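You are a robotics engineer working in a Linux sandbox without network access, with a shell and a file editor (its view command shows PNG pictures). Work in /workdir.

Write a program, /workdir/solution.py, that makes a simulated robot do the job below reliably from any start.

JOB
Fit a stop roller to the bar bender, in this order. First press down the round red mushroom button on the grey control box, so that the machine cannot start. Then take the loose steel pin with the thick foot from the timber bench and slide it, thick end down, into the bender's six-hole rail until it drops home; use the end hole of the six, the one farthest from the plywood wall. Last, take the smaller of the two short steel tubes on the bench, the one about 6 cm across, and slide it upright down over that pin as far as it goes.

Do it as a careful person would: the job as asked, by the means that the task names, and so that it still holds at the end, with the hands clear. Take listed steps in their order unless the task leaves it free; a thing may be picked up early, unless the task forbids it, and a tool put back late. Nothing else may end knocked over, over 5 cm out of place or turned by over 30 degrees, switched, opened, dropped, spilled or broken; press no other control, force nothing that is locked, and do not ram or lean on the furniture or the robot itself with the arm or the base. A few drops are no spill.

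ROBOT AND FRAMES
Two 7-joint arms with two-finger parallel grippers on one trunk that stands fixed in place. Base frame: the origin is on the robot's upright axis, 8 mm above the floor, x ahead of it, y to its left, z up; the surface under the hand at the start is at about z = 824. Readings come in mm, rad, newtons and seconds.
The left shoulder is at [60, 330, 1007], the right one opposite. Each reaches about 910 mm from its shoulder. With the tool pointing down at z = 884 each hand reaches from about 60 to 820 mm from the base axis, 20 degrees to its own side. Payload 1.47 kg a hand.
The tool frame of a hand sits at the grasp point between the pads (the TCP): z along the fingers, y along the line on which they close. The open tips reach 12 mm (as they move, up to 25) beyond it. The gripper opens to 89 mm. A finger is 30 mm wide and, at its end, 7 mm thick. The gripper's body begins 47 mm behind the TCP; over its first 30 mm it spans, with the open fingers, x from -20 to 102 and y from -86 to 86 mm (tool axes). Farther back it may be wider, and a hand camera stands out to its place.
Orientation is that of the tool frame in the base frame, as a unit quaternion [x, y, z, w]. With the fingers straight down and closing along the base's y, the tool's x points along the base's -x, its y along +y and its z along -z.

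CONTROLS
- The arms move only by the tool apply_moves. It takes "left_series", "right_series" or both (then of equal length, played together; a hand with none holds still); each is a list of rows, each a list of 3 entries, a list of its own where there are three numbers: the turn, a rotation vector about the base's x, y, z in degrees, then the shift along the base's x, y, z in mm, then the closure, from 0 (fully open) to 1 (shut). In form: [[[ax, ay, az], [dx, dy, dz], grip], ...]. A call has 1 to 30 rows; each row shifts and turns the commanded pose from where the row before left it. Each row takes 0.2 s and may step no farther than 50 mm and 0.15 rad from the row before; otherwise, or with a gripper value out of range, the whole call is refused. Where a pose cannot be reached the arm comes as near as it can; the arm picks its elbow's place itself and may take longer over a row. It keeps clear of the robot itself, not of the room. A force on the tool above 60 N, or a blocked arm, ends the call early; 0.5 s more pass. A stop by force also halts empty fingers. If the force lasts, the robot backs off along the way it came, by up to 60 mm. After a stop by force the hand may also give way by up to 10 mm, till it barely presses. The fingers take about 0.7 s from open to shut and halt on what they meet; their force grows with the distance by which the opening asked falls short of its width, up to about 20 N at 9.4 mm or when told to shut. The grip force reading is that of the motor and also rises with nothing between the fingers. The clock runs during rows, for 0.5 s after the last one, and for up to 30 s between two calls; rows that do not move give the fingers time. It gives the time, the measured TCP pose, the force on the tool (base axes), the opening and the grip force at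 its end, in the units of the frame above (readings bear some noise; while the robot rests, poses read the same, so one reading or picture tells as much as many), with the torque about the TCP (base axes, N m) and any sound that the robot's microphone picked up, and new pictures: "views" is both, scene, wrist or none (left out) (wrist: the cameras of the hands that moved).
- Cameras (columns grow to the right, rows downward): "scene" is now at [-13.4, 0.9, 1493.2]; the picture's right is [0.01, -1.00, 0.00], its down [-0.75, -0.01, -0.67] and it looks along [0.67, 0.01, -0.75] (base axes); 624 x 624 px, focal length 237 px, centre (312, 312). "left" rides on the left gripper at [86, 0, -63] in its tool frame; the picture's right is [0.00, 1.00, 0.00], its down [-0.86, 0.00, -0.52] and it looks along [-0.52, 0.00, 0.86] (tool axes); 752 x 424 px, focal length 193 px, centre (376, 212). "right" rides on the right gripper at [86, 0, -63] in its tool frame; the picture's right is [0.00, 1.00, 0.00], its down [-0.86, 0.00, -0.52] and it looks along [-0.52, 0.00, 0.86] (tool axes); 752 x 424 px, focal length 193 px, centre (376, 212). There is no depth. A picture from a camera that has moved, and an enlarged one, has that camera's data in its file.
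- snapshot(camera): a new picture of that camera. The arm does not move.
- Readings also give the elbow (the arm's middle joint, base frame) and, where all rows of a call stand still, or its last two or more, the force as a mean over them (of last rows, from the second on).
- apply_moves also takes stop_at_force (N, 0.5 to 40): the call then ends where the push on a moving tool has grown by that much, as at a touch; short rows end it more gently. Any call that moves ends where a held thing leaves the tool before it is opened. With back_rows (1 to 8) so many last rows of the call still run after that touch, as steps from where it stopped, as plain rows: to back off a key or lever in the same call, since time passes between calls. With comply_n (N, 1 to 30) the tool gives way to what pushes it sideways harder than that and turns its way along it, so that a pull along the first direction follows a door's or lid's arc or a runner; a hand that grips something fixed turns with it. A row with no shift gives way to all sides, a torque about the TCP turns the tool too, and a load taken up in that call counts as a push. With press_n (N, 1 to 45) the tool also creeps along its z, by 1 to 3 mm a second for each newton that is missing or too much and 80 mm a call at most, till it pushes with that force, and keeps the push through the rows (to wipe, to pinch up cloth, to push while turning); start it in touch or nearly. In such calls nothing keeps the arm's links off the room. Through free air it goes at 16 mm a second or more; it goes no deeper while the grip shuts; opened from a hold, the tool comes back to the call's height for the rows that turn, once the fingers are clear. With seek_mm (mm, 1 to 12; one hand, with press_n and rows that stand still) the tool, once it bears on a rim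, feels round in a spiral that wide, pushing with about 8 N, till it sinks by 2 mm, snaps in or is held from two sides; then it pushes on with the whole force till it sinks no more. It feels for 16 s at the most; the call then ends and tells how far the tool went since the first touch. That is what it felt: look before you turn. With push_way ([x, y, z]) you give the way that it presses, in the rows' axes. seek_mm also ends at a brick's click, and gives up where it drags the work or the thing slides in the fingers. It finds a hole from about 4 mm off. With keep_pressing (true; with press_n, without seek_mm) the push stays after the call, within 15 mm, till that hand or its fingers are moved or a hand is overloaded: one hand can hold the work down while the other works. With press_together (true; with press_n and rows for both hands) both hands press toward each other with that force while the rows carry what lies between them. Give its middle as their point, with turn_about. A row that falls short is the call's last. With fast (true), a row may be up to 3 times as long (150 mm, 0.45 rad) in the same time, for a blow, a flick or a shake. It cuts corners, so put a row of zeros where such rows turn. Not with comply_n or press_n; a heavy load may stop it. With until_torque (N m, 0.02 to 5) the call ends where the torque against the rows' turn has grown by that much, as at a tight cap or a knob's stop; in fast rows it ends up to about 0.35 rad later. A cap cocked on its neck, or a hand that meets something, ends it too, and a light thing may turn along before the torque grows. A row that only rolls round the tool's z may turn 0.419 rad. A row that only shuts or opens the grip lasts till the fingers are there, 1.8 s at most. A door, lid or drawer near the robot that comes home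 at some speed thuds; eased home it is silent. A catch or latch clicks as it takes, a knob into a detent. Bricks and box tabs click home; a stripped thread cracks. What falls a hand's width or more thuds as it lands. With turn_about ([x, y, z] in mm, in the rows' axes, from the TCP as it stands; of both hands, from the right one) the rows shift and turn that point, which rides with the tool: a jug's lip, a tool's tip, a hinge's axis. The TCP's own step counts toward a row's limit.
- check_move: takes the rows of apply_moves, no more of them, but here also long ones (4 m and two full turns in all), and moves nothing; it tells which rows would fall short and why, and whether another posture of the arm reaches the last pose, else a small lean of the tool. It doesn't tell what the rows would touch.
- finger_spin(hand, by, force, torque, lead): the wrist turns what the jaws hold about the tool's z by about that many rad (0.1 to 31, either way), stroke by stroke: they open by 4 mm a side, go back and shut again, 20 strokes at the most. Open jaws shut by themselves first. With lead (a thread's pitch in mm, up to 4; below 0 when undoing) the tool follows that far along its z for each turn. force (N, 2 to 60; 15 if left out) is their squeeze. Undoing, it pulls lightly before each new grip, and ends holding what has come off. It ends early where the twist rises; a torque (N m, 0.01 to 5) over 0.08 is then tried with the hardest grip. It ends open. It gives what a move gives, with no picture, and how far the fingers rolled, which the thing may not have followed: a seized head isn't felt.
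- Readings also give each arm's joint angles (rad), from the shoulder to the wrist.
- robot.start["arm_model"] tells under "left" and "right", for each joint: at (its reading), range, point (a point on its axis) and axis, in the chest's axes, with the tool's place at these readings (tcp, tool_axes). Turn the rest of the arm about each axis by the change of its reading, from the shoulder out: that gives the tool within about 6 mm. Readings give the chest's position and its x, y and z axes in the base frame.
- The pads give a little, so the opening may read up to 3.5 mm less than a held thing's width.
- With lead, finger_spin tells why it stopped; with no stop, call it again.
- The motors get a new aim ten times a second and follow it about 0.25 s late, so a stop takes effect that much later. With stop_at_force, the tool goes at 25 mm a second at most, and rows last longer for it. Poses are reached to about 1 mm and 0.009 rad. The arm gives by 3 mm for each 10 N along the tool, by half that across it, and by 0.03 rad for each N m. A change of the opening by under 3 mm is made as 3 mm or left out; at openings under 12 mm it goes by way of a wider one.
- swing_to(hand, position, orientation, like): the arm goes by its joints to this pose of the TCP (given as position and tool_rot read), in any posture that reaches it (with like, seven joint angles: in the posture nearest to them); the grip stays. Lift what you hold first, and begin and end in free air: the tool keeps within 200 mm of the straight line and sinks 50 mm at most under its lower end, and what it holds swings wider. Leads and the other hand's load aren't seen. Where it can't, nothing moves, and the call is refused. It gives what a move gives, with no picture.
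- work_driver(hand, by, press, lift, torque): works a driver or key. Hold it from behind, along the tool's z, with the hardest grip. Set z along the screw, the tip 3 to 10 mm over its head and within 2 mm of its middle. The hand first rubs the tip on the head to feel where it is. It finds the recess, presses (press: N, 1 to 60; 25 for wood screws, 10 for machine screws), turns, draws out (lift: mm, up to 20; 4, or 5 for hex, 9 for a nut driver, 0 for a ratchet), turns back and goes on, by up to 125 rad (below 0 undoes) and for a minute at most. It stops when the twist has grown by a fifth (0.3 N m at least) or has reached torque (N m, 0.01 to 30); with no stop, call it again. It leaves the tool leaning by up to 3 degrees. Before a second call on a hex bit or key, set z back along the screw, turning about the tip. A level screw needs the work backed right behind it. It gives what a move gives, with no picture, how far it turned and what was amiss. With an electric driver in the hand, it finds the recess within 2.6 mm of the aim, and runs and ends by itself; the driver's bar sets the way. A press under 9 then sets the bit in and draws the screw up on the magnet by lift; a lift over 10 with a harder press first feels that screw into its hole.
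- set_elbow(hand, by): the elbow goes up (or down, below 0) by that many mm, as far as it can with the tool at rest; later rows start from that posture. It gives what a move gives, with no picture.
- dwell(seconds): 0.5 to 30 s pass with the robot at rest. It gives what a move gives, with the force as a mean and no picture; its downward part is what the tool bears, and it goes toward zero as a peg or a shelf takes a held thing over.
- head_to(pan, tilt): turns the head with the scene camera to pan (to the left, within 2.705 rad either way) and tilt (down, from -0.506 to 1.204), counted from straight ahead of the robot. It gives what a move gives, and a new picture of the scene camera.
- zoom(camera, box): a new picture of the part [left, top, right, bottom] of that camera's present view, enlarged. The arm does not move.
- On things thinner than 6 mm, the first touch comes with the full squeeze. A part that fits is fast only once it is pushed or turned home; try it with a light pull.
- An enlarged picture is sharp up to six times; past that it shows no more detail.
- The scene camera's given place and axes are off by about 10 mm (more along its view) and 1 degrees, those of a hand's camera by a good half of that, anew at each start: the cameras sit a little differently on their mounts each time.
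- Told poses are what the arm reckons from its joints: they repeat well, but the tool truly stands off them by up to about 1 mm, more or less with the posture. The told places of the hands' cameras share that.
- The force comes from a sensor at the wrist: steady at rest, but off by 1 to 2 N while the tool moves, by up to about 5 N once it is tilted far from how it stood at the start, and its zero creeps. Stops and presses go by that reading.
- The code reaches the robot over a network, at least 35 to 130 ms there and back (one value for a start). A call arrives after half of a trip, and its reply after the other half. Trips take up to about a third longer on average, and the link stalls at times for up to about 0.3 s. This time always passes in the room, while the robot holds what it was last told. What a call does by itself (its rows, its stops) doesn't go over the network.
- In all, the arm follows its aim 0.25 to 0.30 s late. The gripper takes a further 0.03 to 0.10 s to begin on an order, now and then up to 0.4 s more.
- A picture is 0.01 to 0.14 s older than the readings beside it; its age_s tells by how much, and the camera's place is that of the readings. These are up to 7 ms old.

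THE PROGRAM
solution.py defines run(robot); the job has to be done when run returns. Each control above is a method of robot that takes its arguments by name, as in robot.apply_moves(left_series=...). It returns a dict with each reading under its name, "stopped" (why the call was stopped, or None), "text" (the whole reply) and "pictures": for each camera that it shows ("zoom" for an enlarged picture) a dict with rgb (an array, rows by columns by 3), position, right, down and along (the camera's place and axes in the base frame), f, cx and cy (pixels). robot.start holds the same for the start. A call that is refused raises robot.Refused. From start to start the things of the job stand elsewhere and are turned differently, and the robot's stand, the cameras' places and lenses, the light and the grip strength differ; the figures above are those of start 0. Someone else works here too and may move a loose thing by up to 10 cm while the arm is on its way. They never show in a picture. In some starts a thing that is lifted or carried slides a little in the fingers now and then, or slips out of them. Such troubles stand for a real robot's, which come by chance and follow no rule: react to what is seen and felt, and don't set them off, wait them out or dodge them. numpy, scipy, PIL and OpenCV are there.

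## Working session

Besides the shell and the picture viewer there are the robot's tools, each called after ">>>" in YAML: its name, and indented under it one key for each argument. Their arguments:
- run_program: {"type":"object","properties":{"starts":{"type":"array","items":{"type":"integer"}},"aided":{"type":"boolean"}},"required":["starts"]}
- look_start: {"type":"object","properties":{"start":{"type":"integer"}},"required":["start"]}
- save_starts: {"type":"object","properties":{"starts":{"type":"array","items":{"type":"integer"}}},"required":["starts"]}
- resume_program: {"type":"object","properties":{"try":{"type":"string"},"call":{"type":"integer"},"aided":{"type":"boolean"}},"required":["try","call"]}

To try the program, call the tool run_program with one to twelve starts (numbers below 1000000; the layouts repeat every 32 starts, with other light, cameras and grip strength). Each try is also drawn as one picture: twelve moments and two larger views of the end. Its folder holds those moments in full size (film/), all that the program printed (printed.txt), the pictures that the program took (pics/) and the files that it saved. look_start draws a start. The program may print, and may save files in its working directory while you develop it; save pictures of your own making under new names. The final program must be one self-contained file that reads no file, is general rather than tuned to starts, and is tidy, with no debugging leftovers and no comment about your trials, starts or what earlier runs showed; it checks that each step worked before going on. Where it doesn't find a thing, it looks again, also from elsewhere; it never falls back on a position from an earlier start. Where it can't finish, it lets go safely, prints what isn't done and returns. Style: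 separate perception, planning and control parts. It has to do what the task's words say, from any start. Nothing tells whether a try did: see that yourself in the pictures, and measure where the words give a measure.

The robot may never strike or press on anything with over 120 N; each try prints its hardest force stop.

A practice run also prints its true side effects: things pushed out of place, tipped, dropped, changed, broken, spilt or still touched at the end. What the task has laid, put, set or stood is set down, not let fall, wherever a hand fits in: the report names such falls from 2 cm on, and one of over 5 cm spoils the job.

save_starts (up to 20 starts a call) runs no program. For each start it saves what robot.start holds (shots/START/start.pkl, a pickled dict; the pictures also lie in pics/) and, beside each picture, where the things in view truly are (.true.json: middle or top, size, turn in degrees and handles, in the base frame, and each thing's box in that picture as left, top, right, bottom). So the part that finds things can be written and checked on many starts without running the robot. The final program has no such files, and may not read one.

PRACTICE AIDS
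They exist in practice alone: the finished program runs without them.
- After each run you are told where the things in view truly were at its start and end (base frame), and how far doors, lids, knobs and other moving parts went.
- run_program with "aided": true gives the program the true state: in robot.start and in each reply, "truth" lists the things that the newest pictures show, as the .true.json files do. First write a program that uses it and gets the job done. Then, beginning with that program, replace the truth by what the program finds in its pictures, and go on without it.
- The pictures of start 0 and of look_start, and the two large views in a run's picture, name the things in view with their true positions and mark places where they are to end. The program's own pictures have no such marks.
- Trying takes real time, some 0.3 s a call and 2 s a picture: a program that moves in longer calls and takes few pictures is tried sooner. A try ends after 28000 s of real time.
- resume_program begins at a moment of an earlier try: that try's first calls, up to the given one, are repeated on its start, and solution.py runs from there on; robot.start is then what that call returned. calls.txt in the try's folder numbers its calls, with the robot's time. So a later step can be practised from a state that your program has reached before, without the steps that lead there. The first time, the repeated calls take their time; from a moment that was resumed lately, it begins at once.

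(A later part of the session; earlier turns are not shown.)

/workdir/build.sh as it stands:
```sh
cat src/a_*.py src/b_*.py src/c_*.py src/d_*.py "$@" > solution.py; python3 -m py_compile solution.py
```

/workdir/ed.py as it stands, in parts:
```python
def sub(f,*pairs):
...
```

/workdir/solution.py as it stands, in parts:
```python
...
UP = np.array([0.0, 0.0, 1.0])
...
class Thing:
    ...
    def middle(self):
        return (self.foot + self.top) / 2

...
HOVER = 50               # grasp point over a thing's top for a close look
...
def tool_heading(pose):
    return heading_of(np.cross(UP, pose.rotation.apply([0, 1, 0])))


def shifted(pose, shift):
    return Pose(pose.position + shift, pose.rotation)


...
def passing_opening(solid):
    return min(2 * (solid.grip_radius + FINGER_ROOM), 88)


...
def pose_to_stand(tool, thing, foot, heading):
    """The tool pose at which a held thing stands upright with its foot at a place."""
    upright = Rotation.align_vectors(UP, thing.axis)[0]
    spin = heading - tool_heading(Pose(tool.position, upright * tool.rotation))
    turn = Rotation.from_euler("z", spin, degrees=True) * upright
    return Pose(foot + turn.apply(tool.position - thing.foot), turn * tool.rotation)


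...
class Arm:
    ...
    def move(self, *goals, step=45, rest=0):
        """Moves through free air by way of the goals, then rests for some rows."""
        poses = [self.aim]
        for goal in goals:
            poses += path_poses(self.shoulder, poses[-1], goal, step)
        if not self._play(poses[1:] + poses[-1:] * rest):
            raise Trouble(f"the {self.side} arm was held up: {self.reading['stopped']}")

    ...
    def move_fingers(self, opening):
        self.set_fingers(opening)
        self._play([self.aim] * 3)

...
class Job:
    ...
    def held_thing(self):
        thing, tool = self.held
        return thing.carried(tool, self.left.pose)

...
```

```bash
cd /workdir && cat src/d_control.py
```

```text
# -------------------------------------------------------------------------------- control

class Slipped(Trouble):
    """The held thing has left the fingers."""


class Arm:
    """One arm: its readings, its commanded pose and its hand camera."""

    def __init__(self, robot, side):
        self.robot, self.side, self.reading = robot, side, robot.start
        self.shoulder = np.add(robot.start["chest position"],
                               robot.start["arm_model"][side]["point"][0])
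        self.aim = self.pose
        self.closure = 0.0
        self.mount = np.zeros(6)

    @property
    def pose(self):
        return Pose(np.array(self.reading[f"{self.side}_position"], float),
                    Rotation.from_quat(self.reading[f"{self.side}_tool_rot"]))

    @property
    def opening(self):
        return self.reading[f"{self.side}_grip_width"]

    @property
    def force(self):
        return np.array(self.reading[f"{self.side}_ft_force"], float)

    def _play(self, poses, **options):
        """Sends the tool through poses, one row each; tells whether it got to the end."""
        for first in range(0, len(poses), 30):
            rows = []
            for pose in poses[first:first + 30]:
                turn = (pose.rotation * self.aim.rotation.inv()).as_rotvec(degrees=True)
                rows.append([turn.tolist(), (pose.position - self.aim.position).tolist(),
                             self.closure])
                self.aim = pose
            self.reading = self.robot.apply_moves(**{f"{self.side}_series": rows}, **options)
            stopped = self.reading["stopped"]
            if stopped or "out of reach" in self.reading["text"]:
                self.aim = self.pose
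            if stopped and "left the tool" in stopped:
                raise Slipped(stopped)
            if stopped:
                return False
        return True

    def move(self, *goals, step=45, rest=0):
        """Moves through free air by way of the goals, then rests for some rows."""
        poses = [self.aim]
        for goal in goals:
            poses += path_poses(self.shoulder, poses[-1], goal, step)
        if not self._play(poses[1:] + poses[-1:] * rest):
            raise Trouble(f"the {self.side} arm was held up: {self.reading['stopped']}")

    def settle(self, goal, step=20):
        """Moves to a goal and takes out what error the readings still show."""
        self.move(goal, step=step, rest=3)
        if (np.linalg.norm(self.pose.position - goal.position) > 0.9
                or (self.pose.rotation * goal.rotation.inv()).magnitude() > 0.005):
            self.aim = self.pose
            self.move(goal, step=step, rest=3)

    def work(self, *goals):
        """Goes slowly by way of the goals while in touch with something."""
        poses = [self.aim]
        for goal in goals:
            poses += path_poses(self.shoulder, poses[-1], goal, 1.5, 0.03)
        self._play(poses[1:])

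    def feel_down(self, depth, force, step=2):
        """Goes straight down until the push has grown by force; tells whether it met anything."""
        count = min(int(depth / step) + 1, 30)
        poses = [shifted(self.aim, -depth * (k + 1) / count * UP) for k in range(count)]
        return not self._play(poses, stop_at_force=force)

    def feel_way(self, goal, force):
        """Goes to a goal until the push has grown by force; tells whether it met anything."""
        return not self._play(path_poses(self.shoulder, self.aim, goal, 20), stop_at_force=force)

    def set_fingers(self, opening):
        """The opening that the fingers go to with the next move."""
        self.closure = float(np.clip(1 - opening / 89, 0, 1))

    def move_fingers(self, opening):
        self.set_fingers(opening)
        self._play([self.aim] * 3)

    def look(self):
        """The hand camera's whole view."""
        return self._view([0, 0, 752, 424])

    def look_at(self, point, radius):
        """An enlarged view of a ball of this radius round a point."""
        eye = self.pose.position + self.pose.rotation.apply([86, 0, -63])
        axes = np.array([[0, 1, 0], [-0.856, 0, -0.517], [-0.517, 0, 0.856]])
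        local = axes @ self.pose.rotation.inv().apply(point - eye) - self.mount[:3]
        half = np.clip(193 * radius / local[2], 50, 212) * np.array([752 / 424, 1])
        centre = np.clip((376, 212) + 193 * local[:2] / local[2], half, (752, 424) - half)
        return self._view([int(round(edge)) for edge in np.r_[centre - half, centre + half]])

    def _view(self, box):
        picture = self.robot.zoom(camera=self.side, box=box)["pictures"]["zoom"]
        return View(picture, self.pose, self.opening, self.mount)


SURVEY = (((420, -60, 1130), -170, 5), ((400, 220, 1130), -150, 10), ((600, 400, 1110), -90, 28),
          ((560, 200, 1130), 0, 15), ((450, 20, 1130), 60, 10), ((540, -110, 1130), -70, 28))
SECOND_SURVEY = (((430, -220, 1110), -60, 28), ((640, 60, 1130), -30, 28),
                 ((680, 330, 1110), 0, 28), ((450, 400, 1110), -110, 20), ((380, 40, 1130), -90, 15))
BENCH_AREA = (220, 850, -480, 330)
BOX_AREA = (450, 920, -600, 50)
BENDER_AREA = (330, 1050, 120, 600)
PARKING = {"left": ((400, 160, 1150), -45, 10), "right": ((330, -600, 1180), -40, 0)}


class Job:
    """The steps of the job, each checked before the next begins."""

    def __init__(self, robot):
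        self.left, self.right = Arm(robot, "left"), Arm(robot, "right")
        self.site = None
        self.things = {}
        self.measured = set()
        self.held = None
        self.route = []
        self.empty_force = None

    # -- looking round

    def park(self, arm):
        place, heading, lean = PARKING[arm.side]
        arm.move(Pose(np.array(place, float), attitude(heading, lean)))

    def views_from(self, poses):
        views = []
        for pose in poses:
            self.left.move(pose, rest=2)
            views.append(self.left.look())
        return views

    def tour(self, stations):
        return self.views_from(Pose(np.array(place, float), attitude(heading, lean))
                               for place, heading, lean in stations)

    def survey(self):
        """Looks the workplace over, and again from elsewhere if something is missing."""
        self.park(self.right)
        views, missing = [], None
        for stations in (SURVEY, SECOND_SURVEY):
            views += self.tour(stations)
            try:
                return self.map_site(views)
            except Trouble as trouble:
                missing = trouble
        raise missing

    def map_site(self, views):
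        self.left.mount, bench_z = calibrate(views, 824)
        for view in views:
            view.remount(self.left.mount)
        controls = find_controls(views, BOX_AREA, bench_z)
        rail = find_rail(views, BENDER_AREA, bench_z)
        if not controls or not rail:
            raise Trouble("the six-hole rail was not found" if controls
                          else "the mushroom button was not found")
        hole, rail_way = rail
        self.site = Site(bench_z, *controls, hole.foot, rail_way, find_bars(views, hole))
        for solid in (PIN, TUBE):
            best, = search(views, solid, BENCH_AREA, bench_z, step=4)
            self.things[solid.name] = replace(refine(views, best, "xyrl"), score=best.score)

    def relocate(self, name):
        """Finds a loose thing again: first round its last place, then all over the bench."""
        last, site = self.things[name], self.site

        def plausible(thing):
            borne = (abs(thing.foot[2] - site.level_under(thing)) < 1 if thing.stands
                     else site.on_bench(thing))
            return borne and clearance(thing.middle[None], self.obstacles(name)) > 10

        self.rise()
        self.left.set_fingers(89)
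        eye = at_height(last.middle, site.bench_z + 300)
        views = self.views_from(
            plan_look(self.left.shoulder, eye + 70 * direction(side), site.fitting_heading)
            for side in (-45, 75, 195))
        found = find_standing(views, last.solid, around(eye, 180), site.levels, plausible)
        if not found:
            views += self.tour(SECOND_SURVEY)
            found = (find_standing(views, last.solid, BENCH_AREA, [site.bench_z], plausible)
                     or find_lying(views, last, around(eye, 220), site.bench_z, plausible)
                     or find_lying(views, last, BENCH_AREA, site.bench_z, plausible))
        if not found:
            raise Trouble(f"the {name} was not found where it can be taken")
        return found

    # -- getting about

    def rise(self):
        aim = self.left.aim
        lack = self.site.bench_z + HEADROOM - aim.position[2]
        if lack > 1:
            self.left.move(shifted(aim, lack * UP), step=30)

    def travel(self, goal):
        """Takes the empty left hand over everything on the bench to a goal."""
        self.rise()
        lack = max(self.site.bench_z + HEADROOM - goal.position[2], 0)
        self.left.move(shifted(goal, lack * UP), goal, rest=2)

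    def obstacles(self, name):
        others = [block_of(thing) for other, thing in self.things.items() if other != name]
        return self.site.obstacles() + others

    # -- the button

    def press_button(self):
        arm = self.right
        touch = plan_press(arm.shoulder, self.site.button)
        self.park(self.left)
        arm.set_fingers(0)
        arm.move(shifted(touch, 60 * UP), shifted(touch, 12 * UP), rest=2)
        try:
            self.push_till_latched(touch)
        finally:
            arm.move(shifted(touch, 60 * UP), step=20)
            self.park(arm)

    def push_till_latched(self, touch):
        """Pushes ever harder until a light touch finds that the button has stayed down."""
        arm = self.right
        if not arm.feel_down(28, 3):
            raise Trouble("the button was not felt where it was seen")
        gave_at_once = "click" in arm.reading["text"]
        released_z = arm.pose.position[2]
        for force, step in ((12, 2), (24, 2), (40, 2), (40, 5)):
            arm.feel_down(14 + 1.4 * force, force, step)
            arm.move(Pose(at_height(touch.position, released_z + 5), touch.rotation), rest=1)
            if arm.feel_down(20, 3) and (gave_at_once or released_z - arm.pose.position[2] > 5):
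                return
        raise Trouble("the button did not stay down")

    # -- taking and carrying

    def grasp(self, name):
        """Takes hold of a thing; tells whether it was still there to be taken."""
        arm = self.left
        grasp, thing = plan_grasp(arm.shoulder, self.site, self.things[name],
                                  self.obstacles(name) + self.site.channel_sides())
        drop = HOVER + thing.solid.grip_depth
        arm.set_fingers(passing_opening(thing.solid))
        self.travel(shifted(grasp, drop * UP))
        above = arm.look_at(thing.top, 60)
        seen = confirm(above, thing, 10, CLOSE_MATCH)
        if not seen:
            return False
        arm.settle(shifted(grasp, seen.top - thing.top + drop * UP))
        if arm.feel_down(drop, 6, 5):
            return False
        beside = arm.look_at(seen.top - 20 * seen.axis, 62)
        if not confirm(beside, seen, 4, PARTIAL_MATCH):
            return False
        seen = refine([above, beside], seen, "xyz" if name in self.measured else "xyrl")
        self.things[name] = seen
        self.empty_force = arm.force
        arm.move_fingers(0)
        if abs(arm.opening - 2 * seen.solid.grip_radius) > 5:
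            arm.move_fingers(passing_opening(seen.solid))
            return False
        self.measured.add(name)
        self.held, self.route = (seen, arm.pose), []
        return True

    def held_thing(self):
        thing, tool = self.held
        return thing.carried(tool, self.left.pose)

    def note_grip(self, widest_swing=36):
        """Looks how the thing now sits in the fingers."""
        arm, thing = self.left, self.held_thing()
        if arm.opening < 1.5 * thing.solid.grip_radius:
            raise Slipped(f"the {thing.solid.name} has left the fingers")
        seen = track_in_hand(arm.look_at(thing.top - 25 * thing.axis, 62), thing, widest_swing)
        if seen:
            self.held = seen, arm.pose

    def grip_is_sound(self):
        """Whether the thing hangs free, upright and deep in the fingers."""
        self.note_grip()
        arm, thing = self.left, self.held_thing()
        slide = thing.solid.grip_depth - (thing.top - arm.pose.position) @ thing.axis
        borne = (self.empty_force - arm.force)[2]
        return slide < 10 and thing.axis[2] > 0.995 and borne > 0.55 * thing.solid.weight

    def note_route(self, *poses):
        thing, tool = self.held
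        self.route += [(thing.carried(tool, pose).foot, tool_heading(pose)) for pose in poses]

    def haul(self, goal):
        """Moves the held thing, stopping if its pull changes; tells whether the grip held."""
        for _ in range(5):
            stopped = self.left.feel_way(goal, 3.5)
            if not self.grip_is_sound():
                return False
            if not stopped:
                self.note_route(goal)
                return True
        return False

    def hoist(self, z):
        """Lifts the held thing's foot to a height; tells whether the grip held."""
        goal = shifted(self.left.aim, max(z - self.held_thing().foot[2], 0) * UP)
        self.left.move(goal, step=8, rest=1)
        self.note_route(goal)
        return self.grip_is_sound()

    def pose_over(self, point, gap):
        """The pose that holds the thing upright with its foot this far over a point."""
        thing, tool = self.held
        return pose_to_stand(tool, thing, point + gap * UP, self.site.fitting_heading)

    def way_to_edge(self, margin, turns=(0,)):
        arm, thing = self.left, self.held_thing()
        return plan_crossing(arm.shoulder, self.site, arm.pose, thing,
                             self.obstacles(thing.solid.name), margin, turns)

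    def carry(self, seat):
        """Brings the held thing to just above its seat's mouth; gives up if the grip fails."""
        arm = self.left
        if self.site.on_bench(self.held_thing()):
            z, edge = self.way_to_edge(37)
            sound = self.hoist(z) and self.haul(edge) and self.hoist(self.site.hole[2] + CARRY_GAP)
        else:
            sound = self.hoist(seat.mouth[2] + CARRY_GAP)
        if sound:
            over = self.pose_over(seat.mouth, CARRY_GAP)
            short = shifted(over, 0.42 * at_height(arm.aim.position - over.position, 0))
            arm.move(short, over, step=35, rest=1)
            self.note_route(short, over)
        return sound

    def stand_up(self):
        """Stands a thing that was taken lying on a free spot of the bench."""
        arm, thing = self.left, self.held_thing()
        arm.move(shifted(arm.aim, (thing.solid.length - 20) * (UP - 0.3 * thing.axis)), step=8, rest=2)
        self.note_grip(90)
        z, spot = self.way_to_edge(100, (0, -45, 45, -90, 90))
        self.hoist(z + 15)
        arm.move(shifted(spot, 10 * UP), step=20, rest=2)
        self.note_grip()
        self.set_down()

    def set_down(self):
        """Stands the held thing on what lies under it."""
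        arm, thing = self.left, self.held_thing()
        if thing.axis[2] < 0.999:
            arm.move(pose_to_stand(arm.pose, thing, thing.foot + UP, tool_heading(arm.pose)), step=8)
        arm.feel_down(max(thing.foot[2] - self.site.level_under(thing), 0) + 8, 4)

    def put_back(self):
        """Takes the held thing back along the way it came, and stands it on the bench."""
        thing, tool = self.held
        self.left.move(*(pose_to_stand(tool, thing, foot, heading)
                         for foot, heading in reversed(self.route)), step=20)
        self.set_down()

    def thread(self, mouth):
        """Starts the held thing into its seat."""
        arm = self.left
        first, *others = plan_threading(self.pose_over(mouth, 0), mouth, self.held[0].solid)
        arm.settle(shifted(first, 10 * UP), step=8)
        arm.feel_down(15, 3, 1.2)
        felt = (arm.aim.position - first.position)[2] * UP
        arm.work(*(shifted(pose, felt) for pose in others))

    def reached_bottom(self, seat):
        """Whether the held thing is all the way down, by feel or else by a look."""
        thing = self.held_thing()
        if seat.holds(thing):
            return True
        return seat.holds(find_on_seat([self.left.look_at(thing.top - 25 * UP, 62)],
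                                       thing.solid, seat))

    def lower(self, seat):
        """Slides the held thing down from its seat's mouth until it rests at the bottom."""
        arm = self.left
        for amend in ((0, 0, 0), (0, 0, 0), (2, 0, 0), (0, 2, 0), (-2, 0, 0), (0, -2, 0)):
            self.note_grip()
            if seat.depth(self.held_thing()) > -8:
                self.hoist(seat.mouth[2] + CARRY_GAP)
            self.thread(seat.mouth + amend)
            for force in (9, 12, 20):
                arm.feel_down(seat.travel - seat.depth(self.held_thing()) + 16, force, 4)
                if self.reached_bottom(seat):
                    return
            rise = seat.depth(self.held_thing()) + CARRY_GAP
            arm.move(shifted(arm.aim, rise * UP), step=6, rest=1)
        raise Trouble(f"the {self.held[0].solid.name} would not slide down under a firm push")

    def let_go(self):
        thing = self.things[self.held[0].solid.name] = self.held_thing()
        self.held = None
        self.left.move_fingers(passing_opening(thing.solid) - 4)
        self.left.move(shifted(self.left.aim, (HOVER + thing.solid.grip_depth) * UP), step=20, rest=2)

    # -- the two fits

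    def views_of(self, point, height):
        """Views of a place on the rail from two sides, with the hand turned as for fitting."""
        rotation = attitude(self.site.fitting_heading, USUAL_LEAN)
        views = []
        for aside in (-60, 0):
            goal = Pose(point + height * UP + rotation.apply([0, aside, 0]), rotation)
            if plan_distance(self.left.aim.position, point) > 80:
                self.travel(goal)
            else:
                self.left.move(goal, rest=2)
            views.append(self.left.look_at(point, 55))
        return views

    def look_at_seat(self, name, seat):
        """The thing as it sits in or on its seat, if that is where it was left, or None."""
        thing = self.things[name]
        if plan_distance(thing.foot, seat.mouth) > 40:
            return None
        views = self.views_of(at_height(seat.mouth, thing.top[2]), HOVER + 5)
        return find_on_seat(views, thing.solid, seat)

    def attempt(self, name, seat):
        """One go at fetching a thing and seating it, which ends with the hand empty."""
        if not self.grasp(name):
            return
        try:
            if not self.things[name].stands:
                print(f"The {name} lies on its side; standing it up.")
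                self.stand_up()
            elif self.carry(seat):
                self.lower(seat)
            else:
                print(f"The {name} slid in the fingers; taking it afresh.")
                self.set_down()
        except Slipped:
            print(f"The {name} slipped out of the fingers; looking for it.")
        self.let_go()

    def bring(self, name, seat):
        """Seats a thing, going after it again if it is moved or slips."""
        if self.things[name].score < FAR_MATCH:
            self.things[name] = self.relocate(name)
        for _ in range(14):
            self.attempt(name, seat)
            seated = self.look_at_seat(name, seat)
            self.things[name] = seated or self.relocate(name)
            if seat.holds(seated):
                print(f"The {name} is home, {seat.depth(seated):.0f} mm down.")
                return
        raise Trouble(f"the {name} could not be seated")

    def fit_pin(self):
        hole = refine(self.views_of(self.site.hole, 125), Thing(HOLE, self.site.hole, UP), "xyzr")
        if hole.score < CLOSE_MATCH:
            raise Trouble("the end hole was not seen from close by")
        self.site.hole = hole.foot
        self.bring("pin", Seat(hole.foot, HOLE_DEPTH))

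    def fit_tube(self):
        self.bring("tube", Seat(self.things["pin"].top, SHANK_LENGTH))

    def withdraw(self):
        """Puts back what is still held and takes the hand clear of the work."""
        try:
            if self.held:
                self.put_back()
        finally:
            if self.held:
                self.let_go()
            if self.site:
                self.rise()
            self.park(self.left)


def run(robot):
    job = Job(robot)
    steps = [("look the workplace over", job.survey), ("press the stop button", job.press_button),
             ("fit the pin", job.fit_pin), ("fit the tube", job.fit_tube)]
    try:
        while steps:
            steps[0][1]()
            steps.pop(0)
    except (Trouble, robot.Refused) as trouble:
        print(f"Not done: {', '.join(name for name, _ in steps)} ({trouble}).")
    try:
        job.withdraw()
    except (Trouble, robot.Refused) as trouble:
        print(f"The hand did not withdraw as planned ({trouble}).")
```

```bash
cd /workdir && cat ed.py && awk 'length > 100 {print FILENAME": "FNR": "length": "$0}' src/*.py; python3 -m pyflakes --version 2>/dev/null; python3 -m pycodestyle --version 2>/dev/null; cat devwrap.py
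```

```text
def sub(f,*pairs):
    f='src/'+{'a':'a_head','b':'b_perception','c':'c_planning','d':'d_control'}[f]+'.py' if len(f)==1 else f
    s=open(f).read()
    for a,b in zip(pairs[::2],pairs[1::2]):
        if isinstance(a,tuple):
            i=s.index(a[0]); j=s.index(a[1],i+1) if a[1] else len(s); s=s[:i]+b+s[j:]
        else:
            assert s.count(a)==1,(s.count(a),a); s=s.replace(a,b)
    open(f,'w').write(s)
src/b_perception.py: 284: 101:             total[part] += (length * (cos * (dv * dv - du * du) - 2 * sin * du * dv) / square).sum(1)
src/b_perception.py: 392: 109:         feet = hole.foot + BARS_HEIGHT * UP - 30 * axis + np.vstack([offsets, -offsets]) * np.cross(UP, axis)
src/c_planning.py: 183: 101:             options.append((awkward + 0.15 * strain - min(room, 20) + 100 * (room < 3), pose, taken))
src/d_control.py: 114: 101:                  ((680, 330, 1110), 0, 28), ((450, 400, 1110), -110, 20), ((380, 40, 1130), -90, 15))
src/d_control.py: 350: 103:         arm.move(shifted(arm.aim, (thing.solid.length - 20) * (UP - 0.3 * thing.axis)), step=8, rest=2)
src/d_control.py: 362: 101:             arm.move(pose_to_stand(arm.pose, thing, thing.foot + UP, tool_heading(arm.pose)), step=8)
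src/d_control.py: 409: 102:         self.left.move(shifted(self.left.aim, (HOVER + thing.solid.grip_depth) * UP), step=20, rest=2)

# ---- development wrapper
import pickle, sys, time
np.set_printoptions(precision=1, suppress=True)
_log=open('log.txt','w'); _rec=[]; _T={}
def LOG(*a): print(*a,file=_log,flush=True)
def _fmt(x):
    if isinstance(x,Thing): return f"<{x.solid.name} foot{x.foot} top{x.top} ax{np.round(x.axis*100).astype(int)} D{2*x.solid.radius:.1f} s{x.score:.2f}>"
    if isinstance(x,Pose): return f"<pose {x.position} h{tool_heading(x):.0f} l{np.degrees(np.arcsin(x.rotation.apply([1,0,0])[2])):.0f}>"
    if isinstance(x,(list,tuple)): return ' '.join(_fmt(k) for k in x[:3])
    return str(x)
def _truth(): return ' '.join(f"{n.split()[-1]}{_T[n]['centre']}t{_T[n]['tilt']}" for n in ('spare stop pin','small roller bush') if n in _T)
def _wrap(f,name):
    def g(*a,**k):
        r=f(*a,**k); LOG('  =',name,_fmt(r)); return r
    return g
for _n in 'calibrate find_controls find_rail confirm track_in_hand plan_grasp plan_crossing plan_press find_standing find_lying find_on_seat'.split():
    if _n in globals(): globals()[_n]=_wrap(globals()[_n],_n)
for _n in 'stand_up grasp carry lower let_go press_button relocate'.split(): setattr(Job,_n,_wrap(getattr(Job,_n),_n))
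class _Proxy:
    def __init__(s,r): s.r=r; s.start=r.start; s.Refused=r.Refused; _rec.append(('start',{},r.start))
    def __getattr__(s,n):
        def call(**k):
            r=getattr(s.r,n)(**k); _rec.append((n,k,r))
            for t in r.get('truth') or []: _T[t['name']]=t
            if n=='zoom': LOG(len(_rec)-1,'zoom',_truth()); return r
            h='right' if 'right_series' in k else 'left'
            extra=[l[:170] for l in r['text'].split('\n') if not l.startswith(('left_','right_','chest','head','clock','truth')) and 'joints allow' not in l]
            extra=[l.replace('the force on the tool changed by as much as was asked; the commanded pose now lies on the row\'s line, as far along as the tool got','touch') for l in extra]
            LOG(len(_rec)-1,r['clock'],h[0],{a:b for a,b in k.items() if 'series' not in a} or '',r[h+'_position'],'F',r[h+'_ft_force'],'w',r[h+'_grip_width'],*extra)
            return r
        return call
_run=run
def run(robot):
    try: _run(_Proxy(robot))
    finally: pickle.dump(_rec,open('rec.pkl','wb'))
```

```bash
cd /workdir && cp -r src src_bak_033 && python3 - <<'EOF'
from ed import sub
sub('b',
"""            total[part] += (length * (cos * (dv * dv - du * du) - 2 * sin * du * dv) / square).sum(1)
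""",
"""            agreement = (cos * (dv * dv - du * du) - 2 * sin * du * dv) / square
            total[part] += (length * agreement).sum(1)
""",
"""    offsets = np.arange(36.0, 90.0, 1.5)[:, None]
""",
"""    offsets = np.outer((1, -1), np.arange(36.0, 90.0, 1.5)).reshape(-1, 1)
""",
"""np.vstack([offsets, -offsets]) * np.cross(UP, axis)""", """offsets * np.cross(UP, axis)""")
sub('c',
"""            options.append((awkward + 0.15 * strain - min(room, 20) + 100 * (room < 3), pose, taken))
""",
"""            cost = awkward + 0.15 * strain - min(room, 20) + 100 * (room < 3)
            options.append((cost, pose, taken))
""",
'''    """The pose at which the shut fingers' lowest edge just meets the button.

    The hand leans well over, so that the wrist cushions the button's snap.
    """
''',
'''    """The pose at which the shut fingers, leaning forward, just meet the button's middle."""
''')
sub('d',
"""                 ((680, 330, 1110), 0, 28), ((450, 400, 1110), -110, 20), ((380, 40, 1130), -90, 15))
""",
"""                 ((680, 330, 1110), 0, 28), ((450, 400, 1110), -110, 20),
                 ((380, 40, 1130), -90, 15))
""",
"""        arm.move(shifted(arm.aim, (thing.solid.length - 20) * (UP - 0.3 * thing.axis)), step=8, rest=2)
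""",
"""        lift = (thing.solid.length - 20) * (UP - 0.3 * thing.axis)
        arm.move(shifted(arm.aim, lift), step=8, rest=2)
""",
"""            arm.move(pose_to_stand(arm.pose, thing, thing.foot + UP, tool_heading(arm.pose)), step=8)
""",
"""            upright = pose_to_stand(arm.pose, thing, thing.foot + UP, tool_heading(arm.pose))
            arm.move(upright, step=8)
""",
"""        thing = self.things[self.held[0].solid.name] = self.held_thing()
        self.held = None
        self.left.move_fingers(passing_opening(thing.solid) - 4)
        self.left.move(shifted(self.left.aim, (HOVER + thing.solid.grip_depth) * UP), step=20, rest=2)
""",
"""        arm, thing = self.left, self.held_thing()
        self.things[thing.solid.name], self.held = thing, None
        arm.move_fingers(passing_opening(thing.solid) - 4)
        arm.move(shifted(arm.aim, (HOVER + thing.solid.grip_depth) * UP), step=20, rest=2)
""")
EOF
awk 'length > 100 {print FILENAME": "FNR": "length": "$0}' src/*.py; sh build.sh && wc solution.py && grep -n "truth\|open(\|pickle" solution.py; python3 - <<'EOF'
import ast,re
s=open('/workdir/solution.py').read()
t=ast.parse(s)
names=[n.name for n in ast.walk(t) if isinstance(n,(ast.FunctionDef,ast.ClassDef))]
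names+=[x.id for n in t.body if isinstance(n,ast.Assign) for tg in n.targets for x in ast.walk(tg) if isinstance(x,ast.Name)]
for n in names:
    c=len(re.findall(r'\b'+n+r'\b',s))
    if c<2: print('unused',n)
EOF
```

```text
 1271  6635 56236 solution.py
unused run
```

>>> run_program:
  starts: [128,131]

```text
start 128: the program ran to its end; ended at 194 s after 87 calls; force stops 0; side effects: none; picture: runs/034_start128/film.png
truly, at the start (base frame, mm): emergency stop middle [709.0, -284.0, 934.0], slid to 0.0 (shut 0.0, open 8.0); spare stop pin middle [473.0, -70.0, 883.0], turned -52.0 degrees; first pin rail hole top [491.0, 355.0, 792.0], turned 4.0 degrees; small roller bush middle [349.0, -87.0, 852.0], turned -23.0 degrees
truly, at the end (base frame, mm): emergency stop middle [709.0, -284.0, 926.0], slid to 8.0 (shut 0.0, open 8.0); spare stop pin middle [491.0, 355.0, 851.0], turned -51.0 degrees; first pin rail hole top [491.0, 355.0, 792.0], turned 4.0 degrees; small roller bush middle [491.0, 355.0, 878.0], turned -23.0 degrees
truly, parts that move: emergency stop slides from 0 (shut) to 8 (open) mm: 0 at the start, 0 to 8 on the way, 8 at the end; mains isolator turns from 0 (shut) to 90 (open) degrees: 0 at the start, 0 to 0 on the way, 0 at the end; bend angle dial turns from 0 (shut) to 100 (open) degrees: 50 at the start, 50 to 50 on the way, 50 at the end; return key slides from 0 (shut) to 5 (open) mm: -0 at the start, -0 to -0 on the way, -0 at the end; large open stirrup leg turns from 0 (shut) to 50 (open) degrees: 0 at the start, 0 to 0 on the way, 0 at the end; large open stirrup leg turns from 0 (shut) to 50 (open) degrees: 0 at the start, 0 to 0 on the way, 0 at the end; rusty large open stirrup leg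 turns from 0 (shut) to 50 (open) degrees: 0 at the start, 0 to 0 on the way, 0 at the end; large open stirrup leg turns from 0 (shut) to 50 (open) degrees: -0 at the start, -0 to -0 on the way, -0 at the end
The pin is home, 51 mm down.
The tube is home, 62 mm down.

start 131: the program ran to its end; ended at 207 s after 102 calls; force stops 0; side effects: none; picture: runs/034_start131/film.png
truly, at the start (base frame, mm): emergency stop middle [737.0, -328.0, 951.0], slid to 0.0 (shut 0.0, open 8.0); spare stop pin middle [388.0, 105.0, 900.0], turned 3.0 degrees; small roller bush middle [556.0, -136.0, 870.0], turned -16.0 degrees
truly, at the end (base frame, mm): emergency stop middle [737.0, -328.0, 943.0], slid to 8.0 (shut 0.0, open 8.0); spare stop pin middle [534.0, 315.0, 868.0], turned 8.0 degrees; first pin rail hole top [534.0, 315.0, 808.0], turned 2.0 degrees; small roller bush middle [534.0, 315.0, 896.0], turned -32.0 degrees; large open stirrup leg middle [394.0, 487.0, 900.0], turned to 0.0 degrees (shut 0.0, open 50.0); large open stirrup leg middle [394.0, 488.0, 888.0], turned to 0.0 degrees (shut 0.0, open 50.0); rusty large open stirrup leg middle [394.0, 486.0, 876.0], turned to 0.0 degrees (shut 0.0, open 50.0); large open stirrup leg middle [394.0, 489.0, 864.0], turned to -0.0 degrees (shut 0.0, open 50.0)
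truly, parts that move: emergency stop slides from 0 (shut) to 8 (open) mm: 0 at the start, 0 to 8 on the way, 8 at the end; mains isolator turns from 0 (shut) to 90 (open) degrees: 0 at the start, 0 to 0 on the way, 0 at the end; bend angle dial turns from 0 (shut) to 100 (open) degrees: 50 at the start, 50 to 50 on the way, 50 at the end; return key slides from 0 (shut) to 5 (open) mm: -0 at the start, -0 to -0 on the way, -0 at the end; large open stirrup leg turns from 0 (shut) to 50 (open) degrees: 0 at the start, 0 to 0 on the way, 0 at the end; large open stirrup leg turns from 0 (shut) to 50 (open) degrees: 0 at the start, 0 to 0 on the way, 0 at the end; rusty large open stirrup leg turns from 0 (shut) to 50 (open) degrees: 0 at the start, 0 to 0 on the way, 0 at the end; large open stirrup leg turns from 0 (shut) to 50 (open) degrees: -0 at the start, -0 to -0 on the way, -0 at the end
The pin slid in the fingers; taking it afresh.
The pin is home, 49 mm down.
The tube is home, 62 mm down.
```

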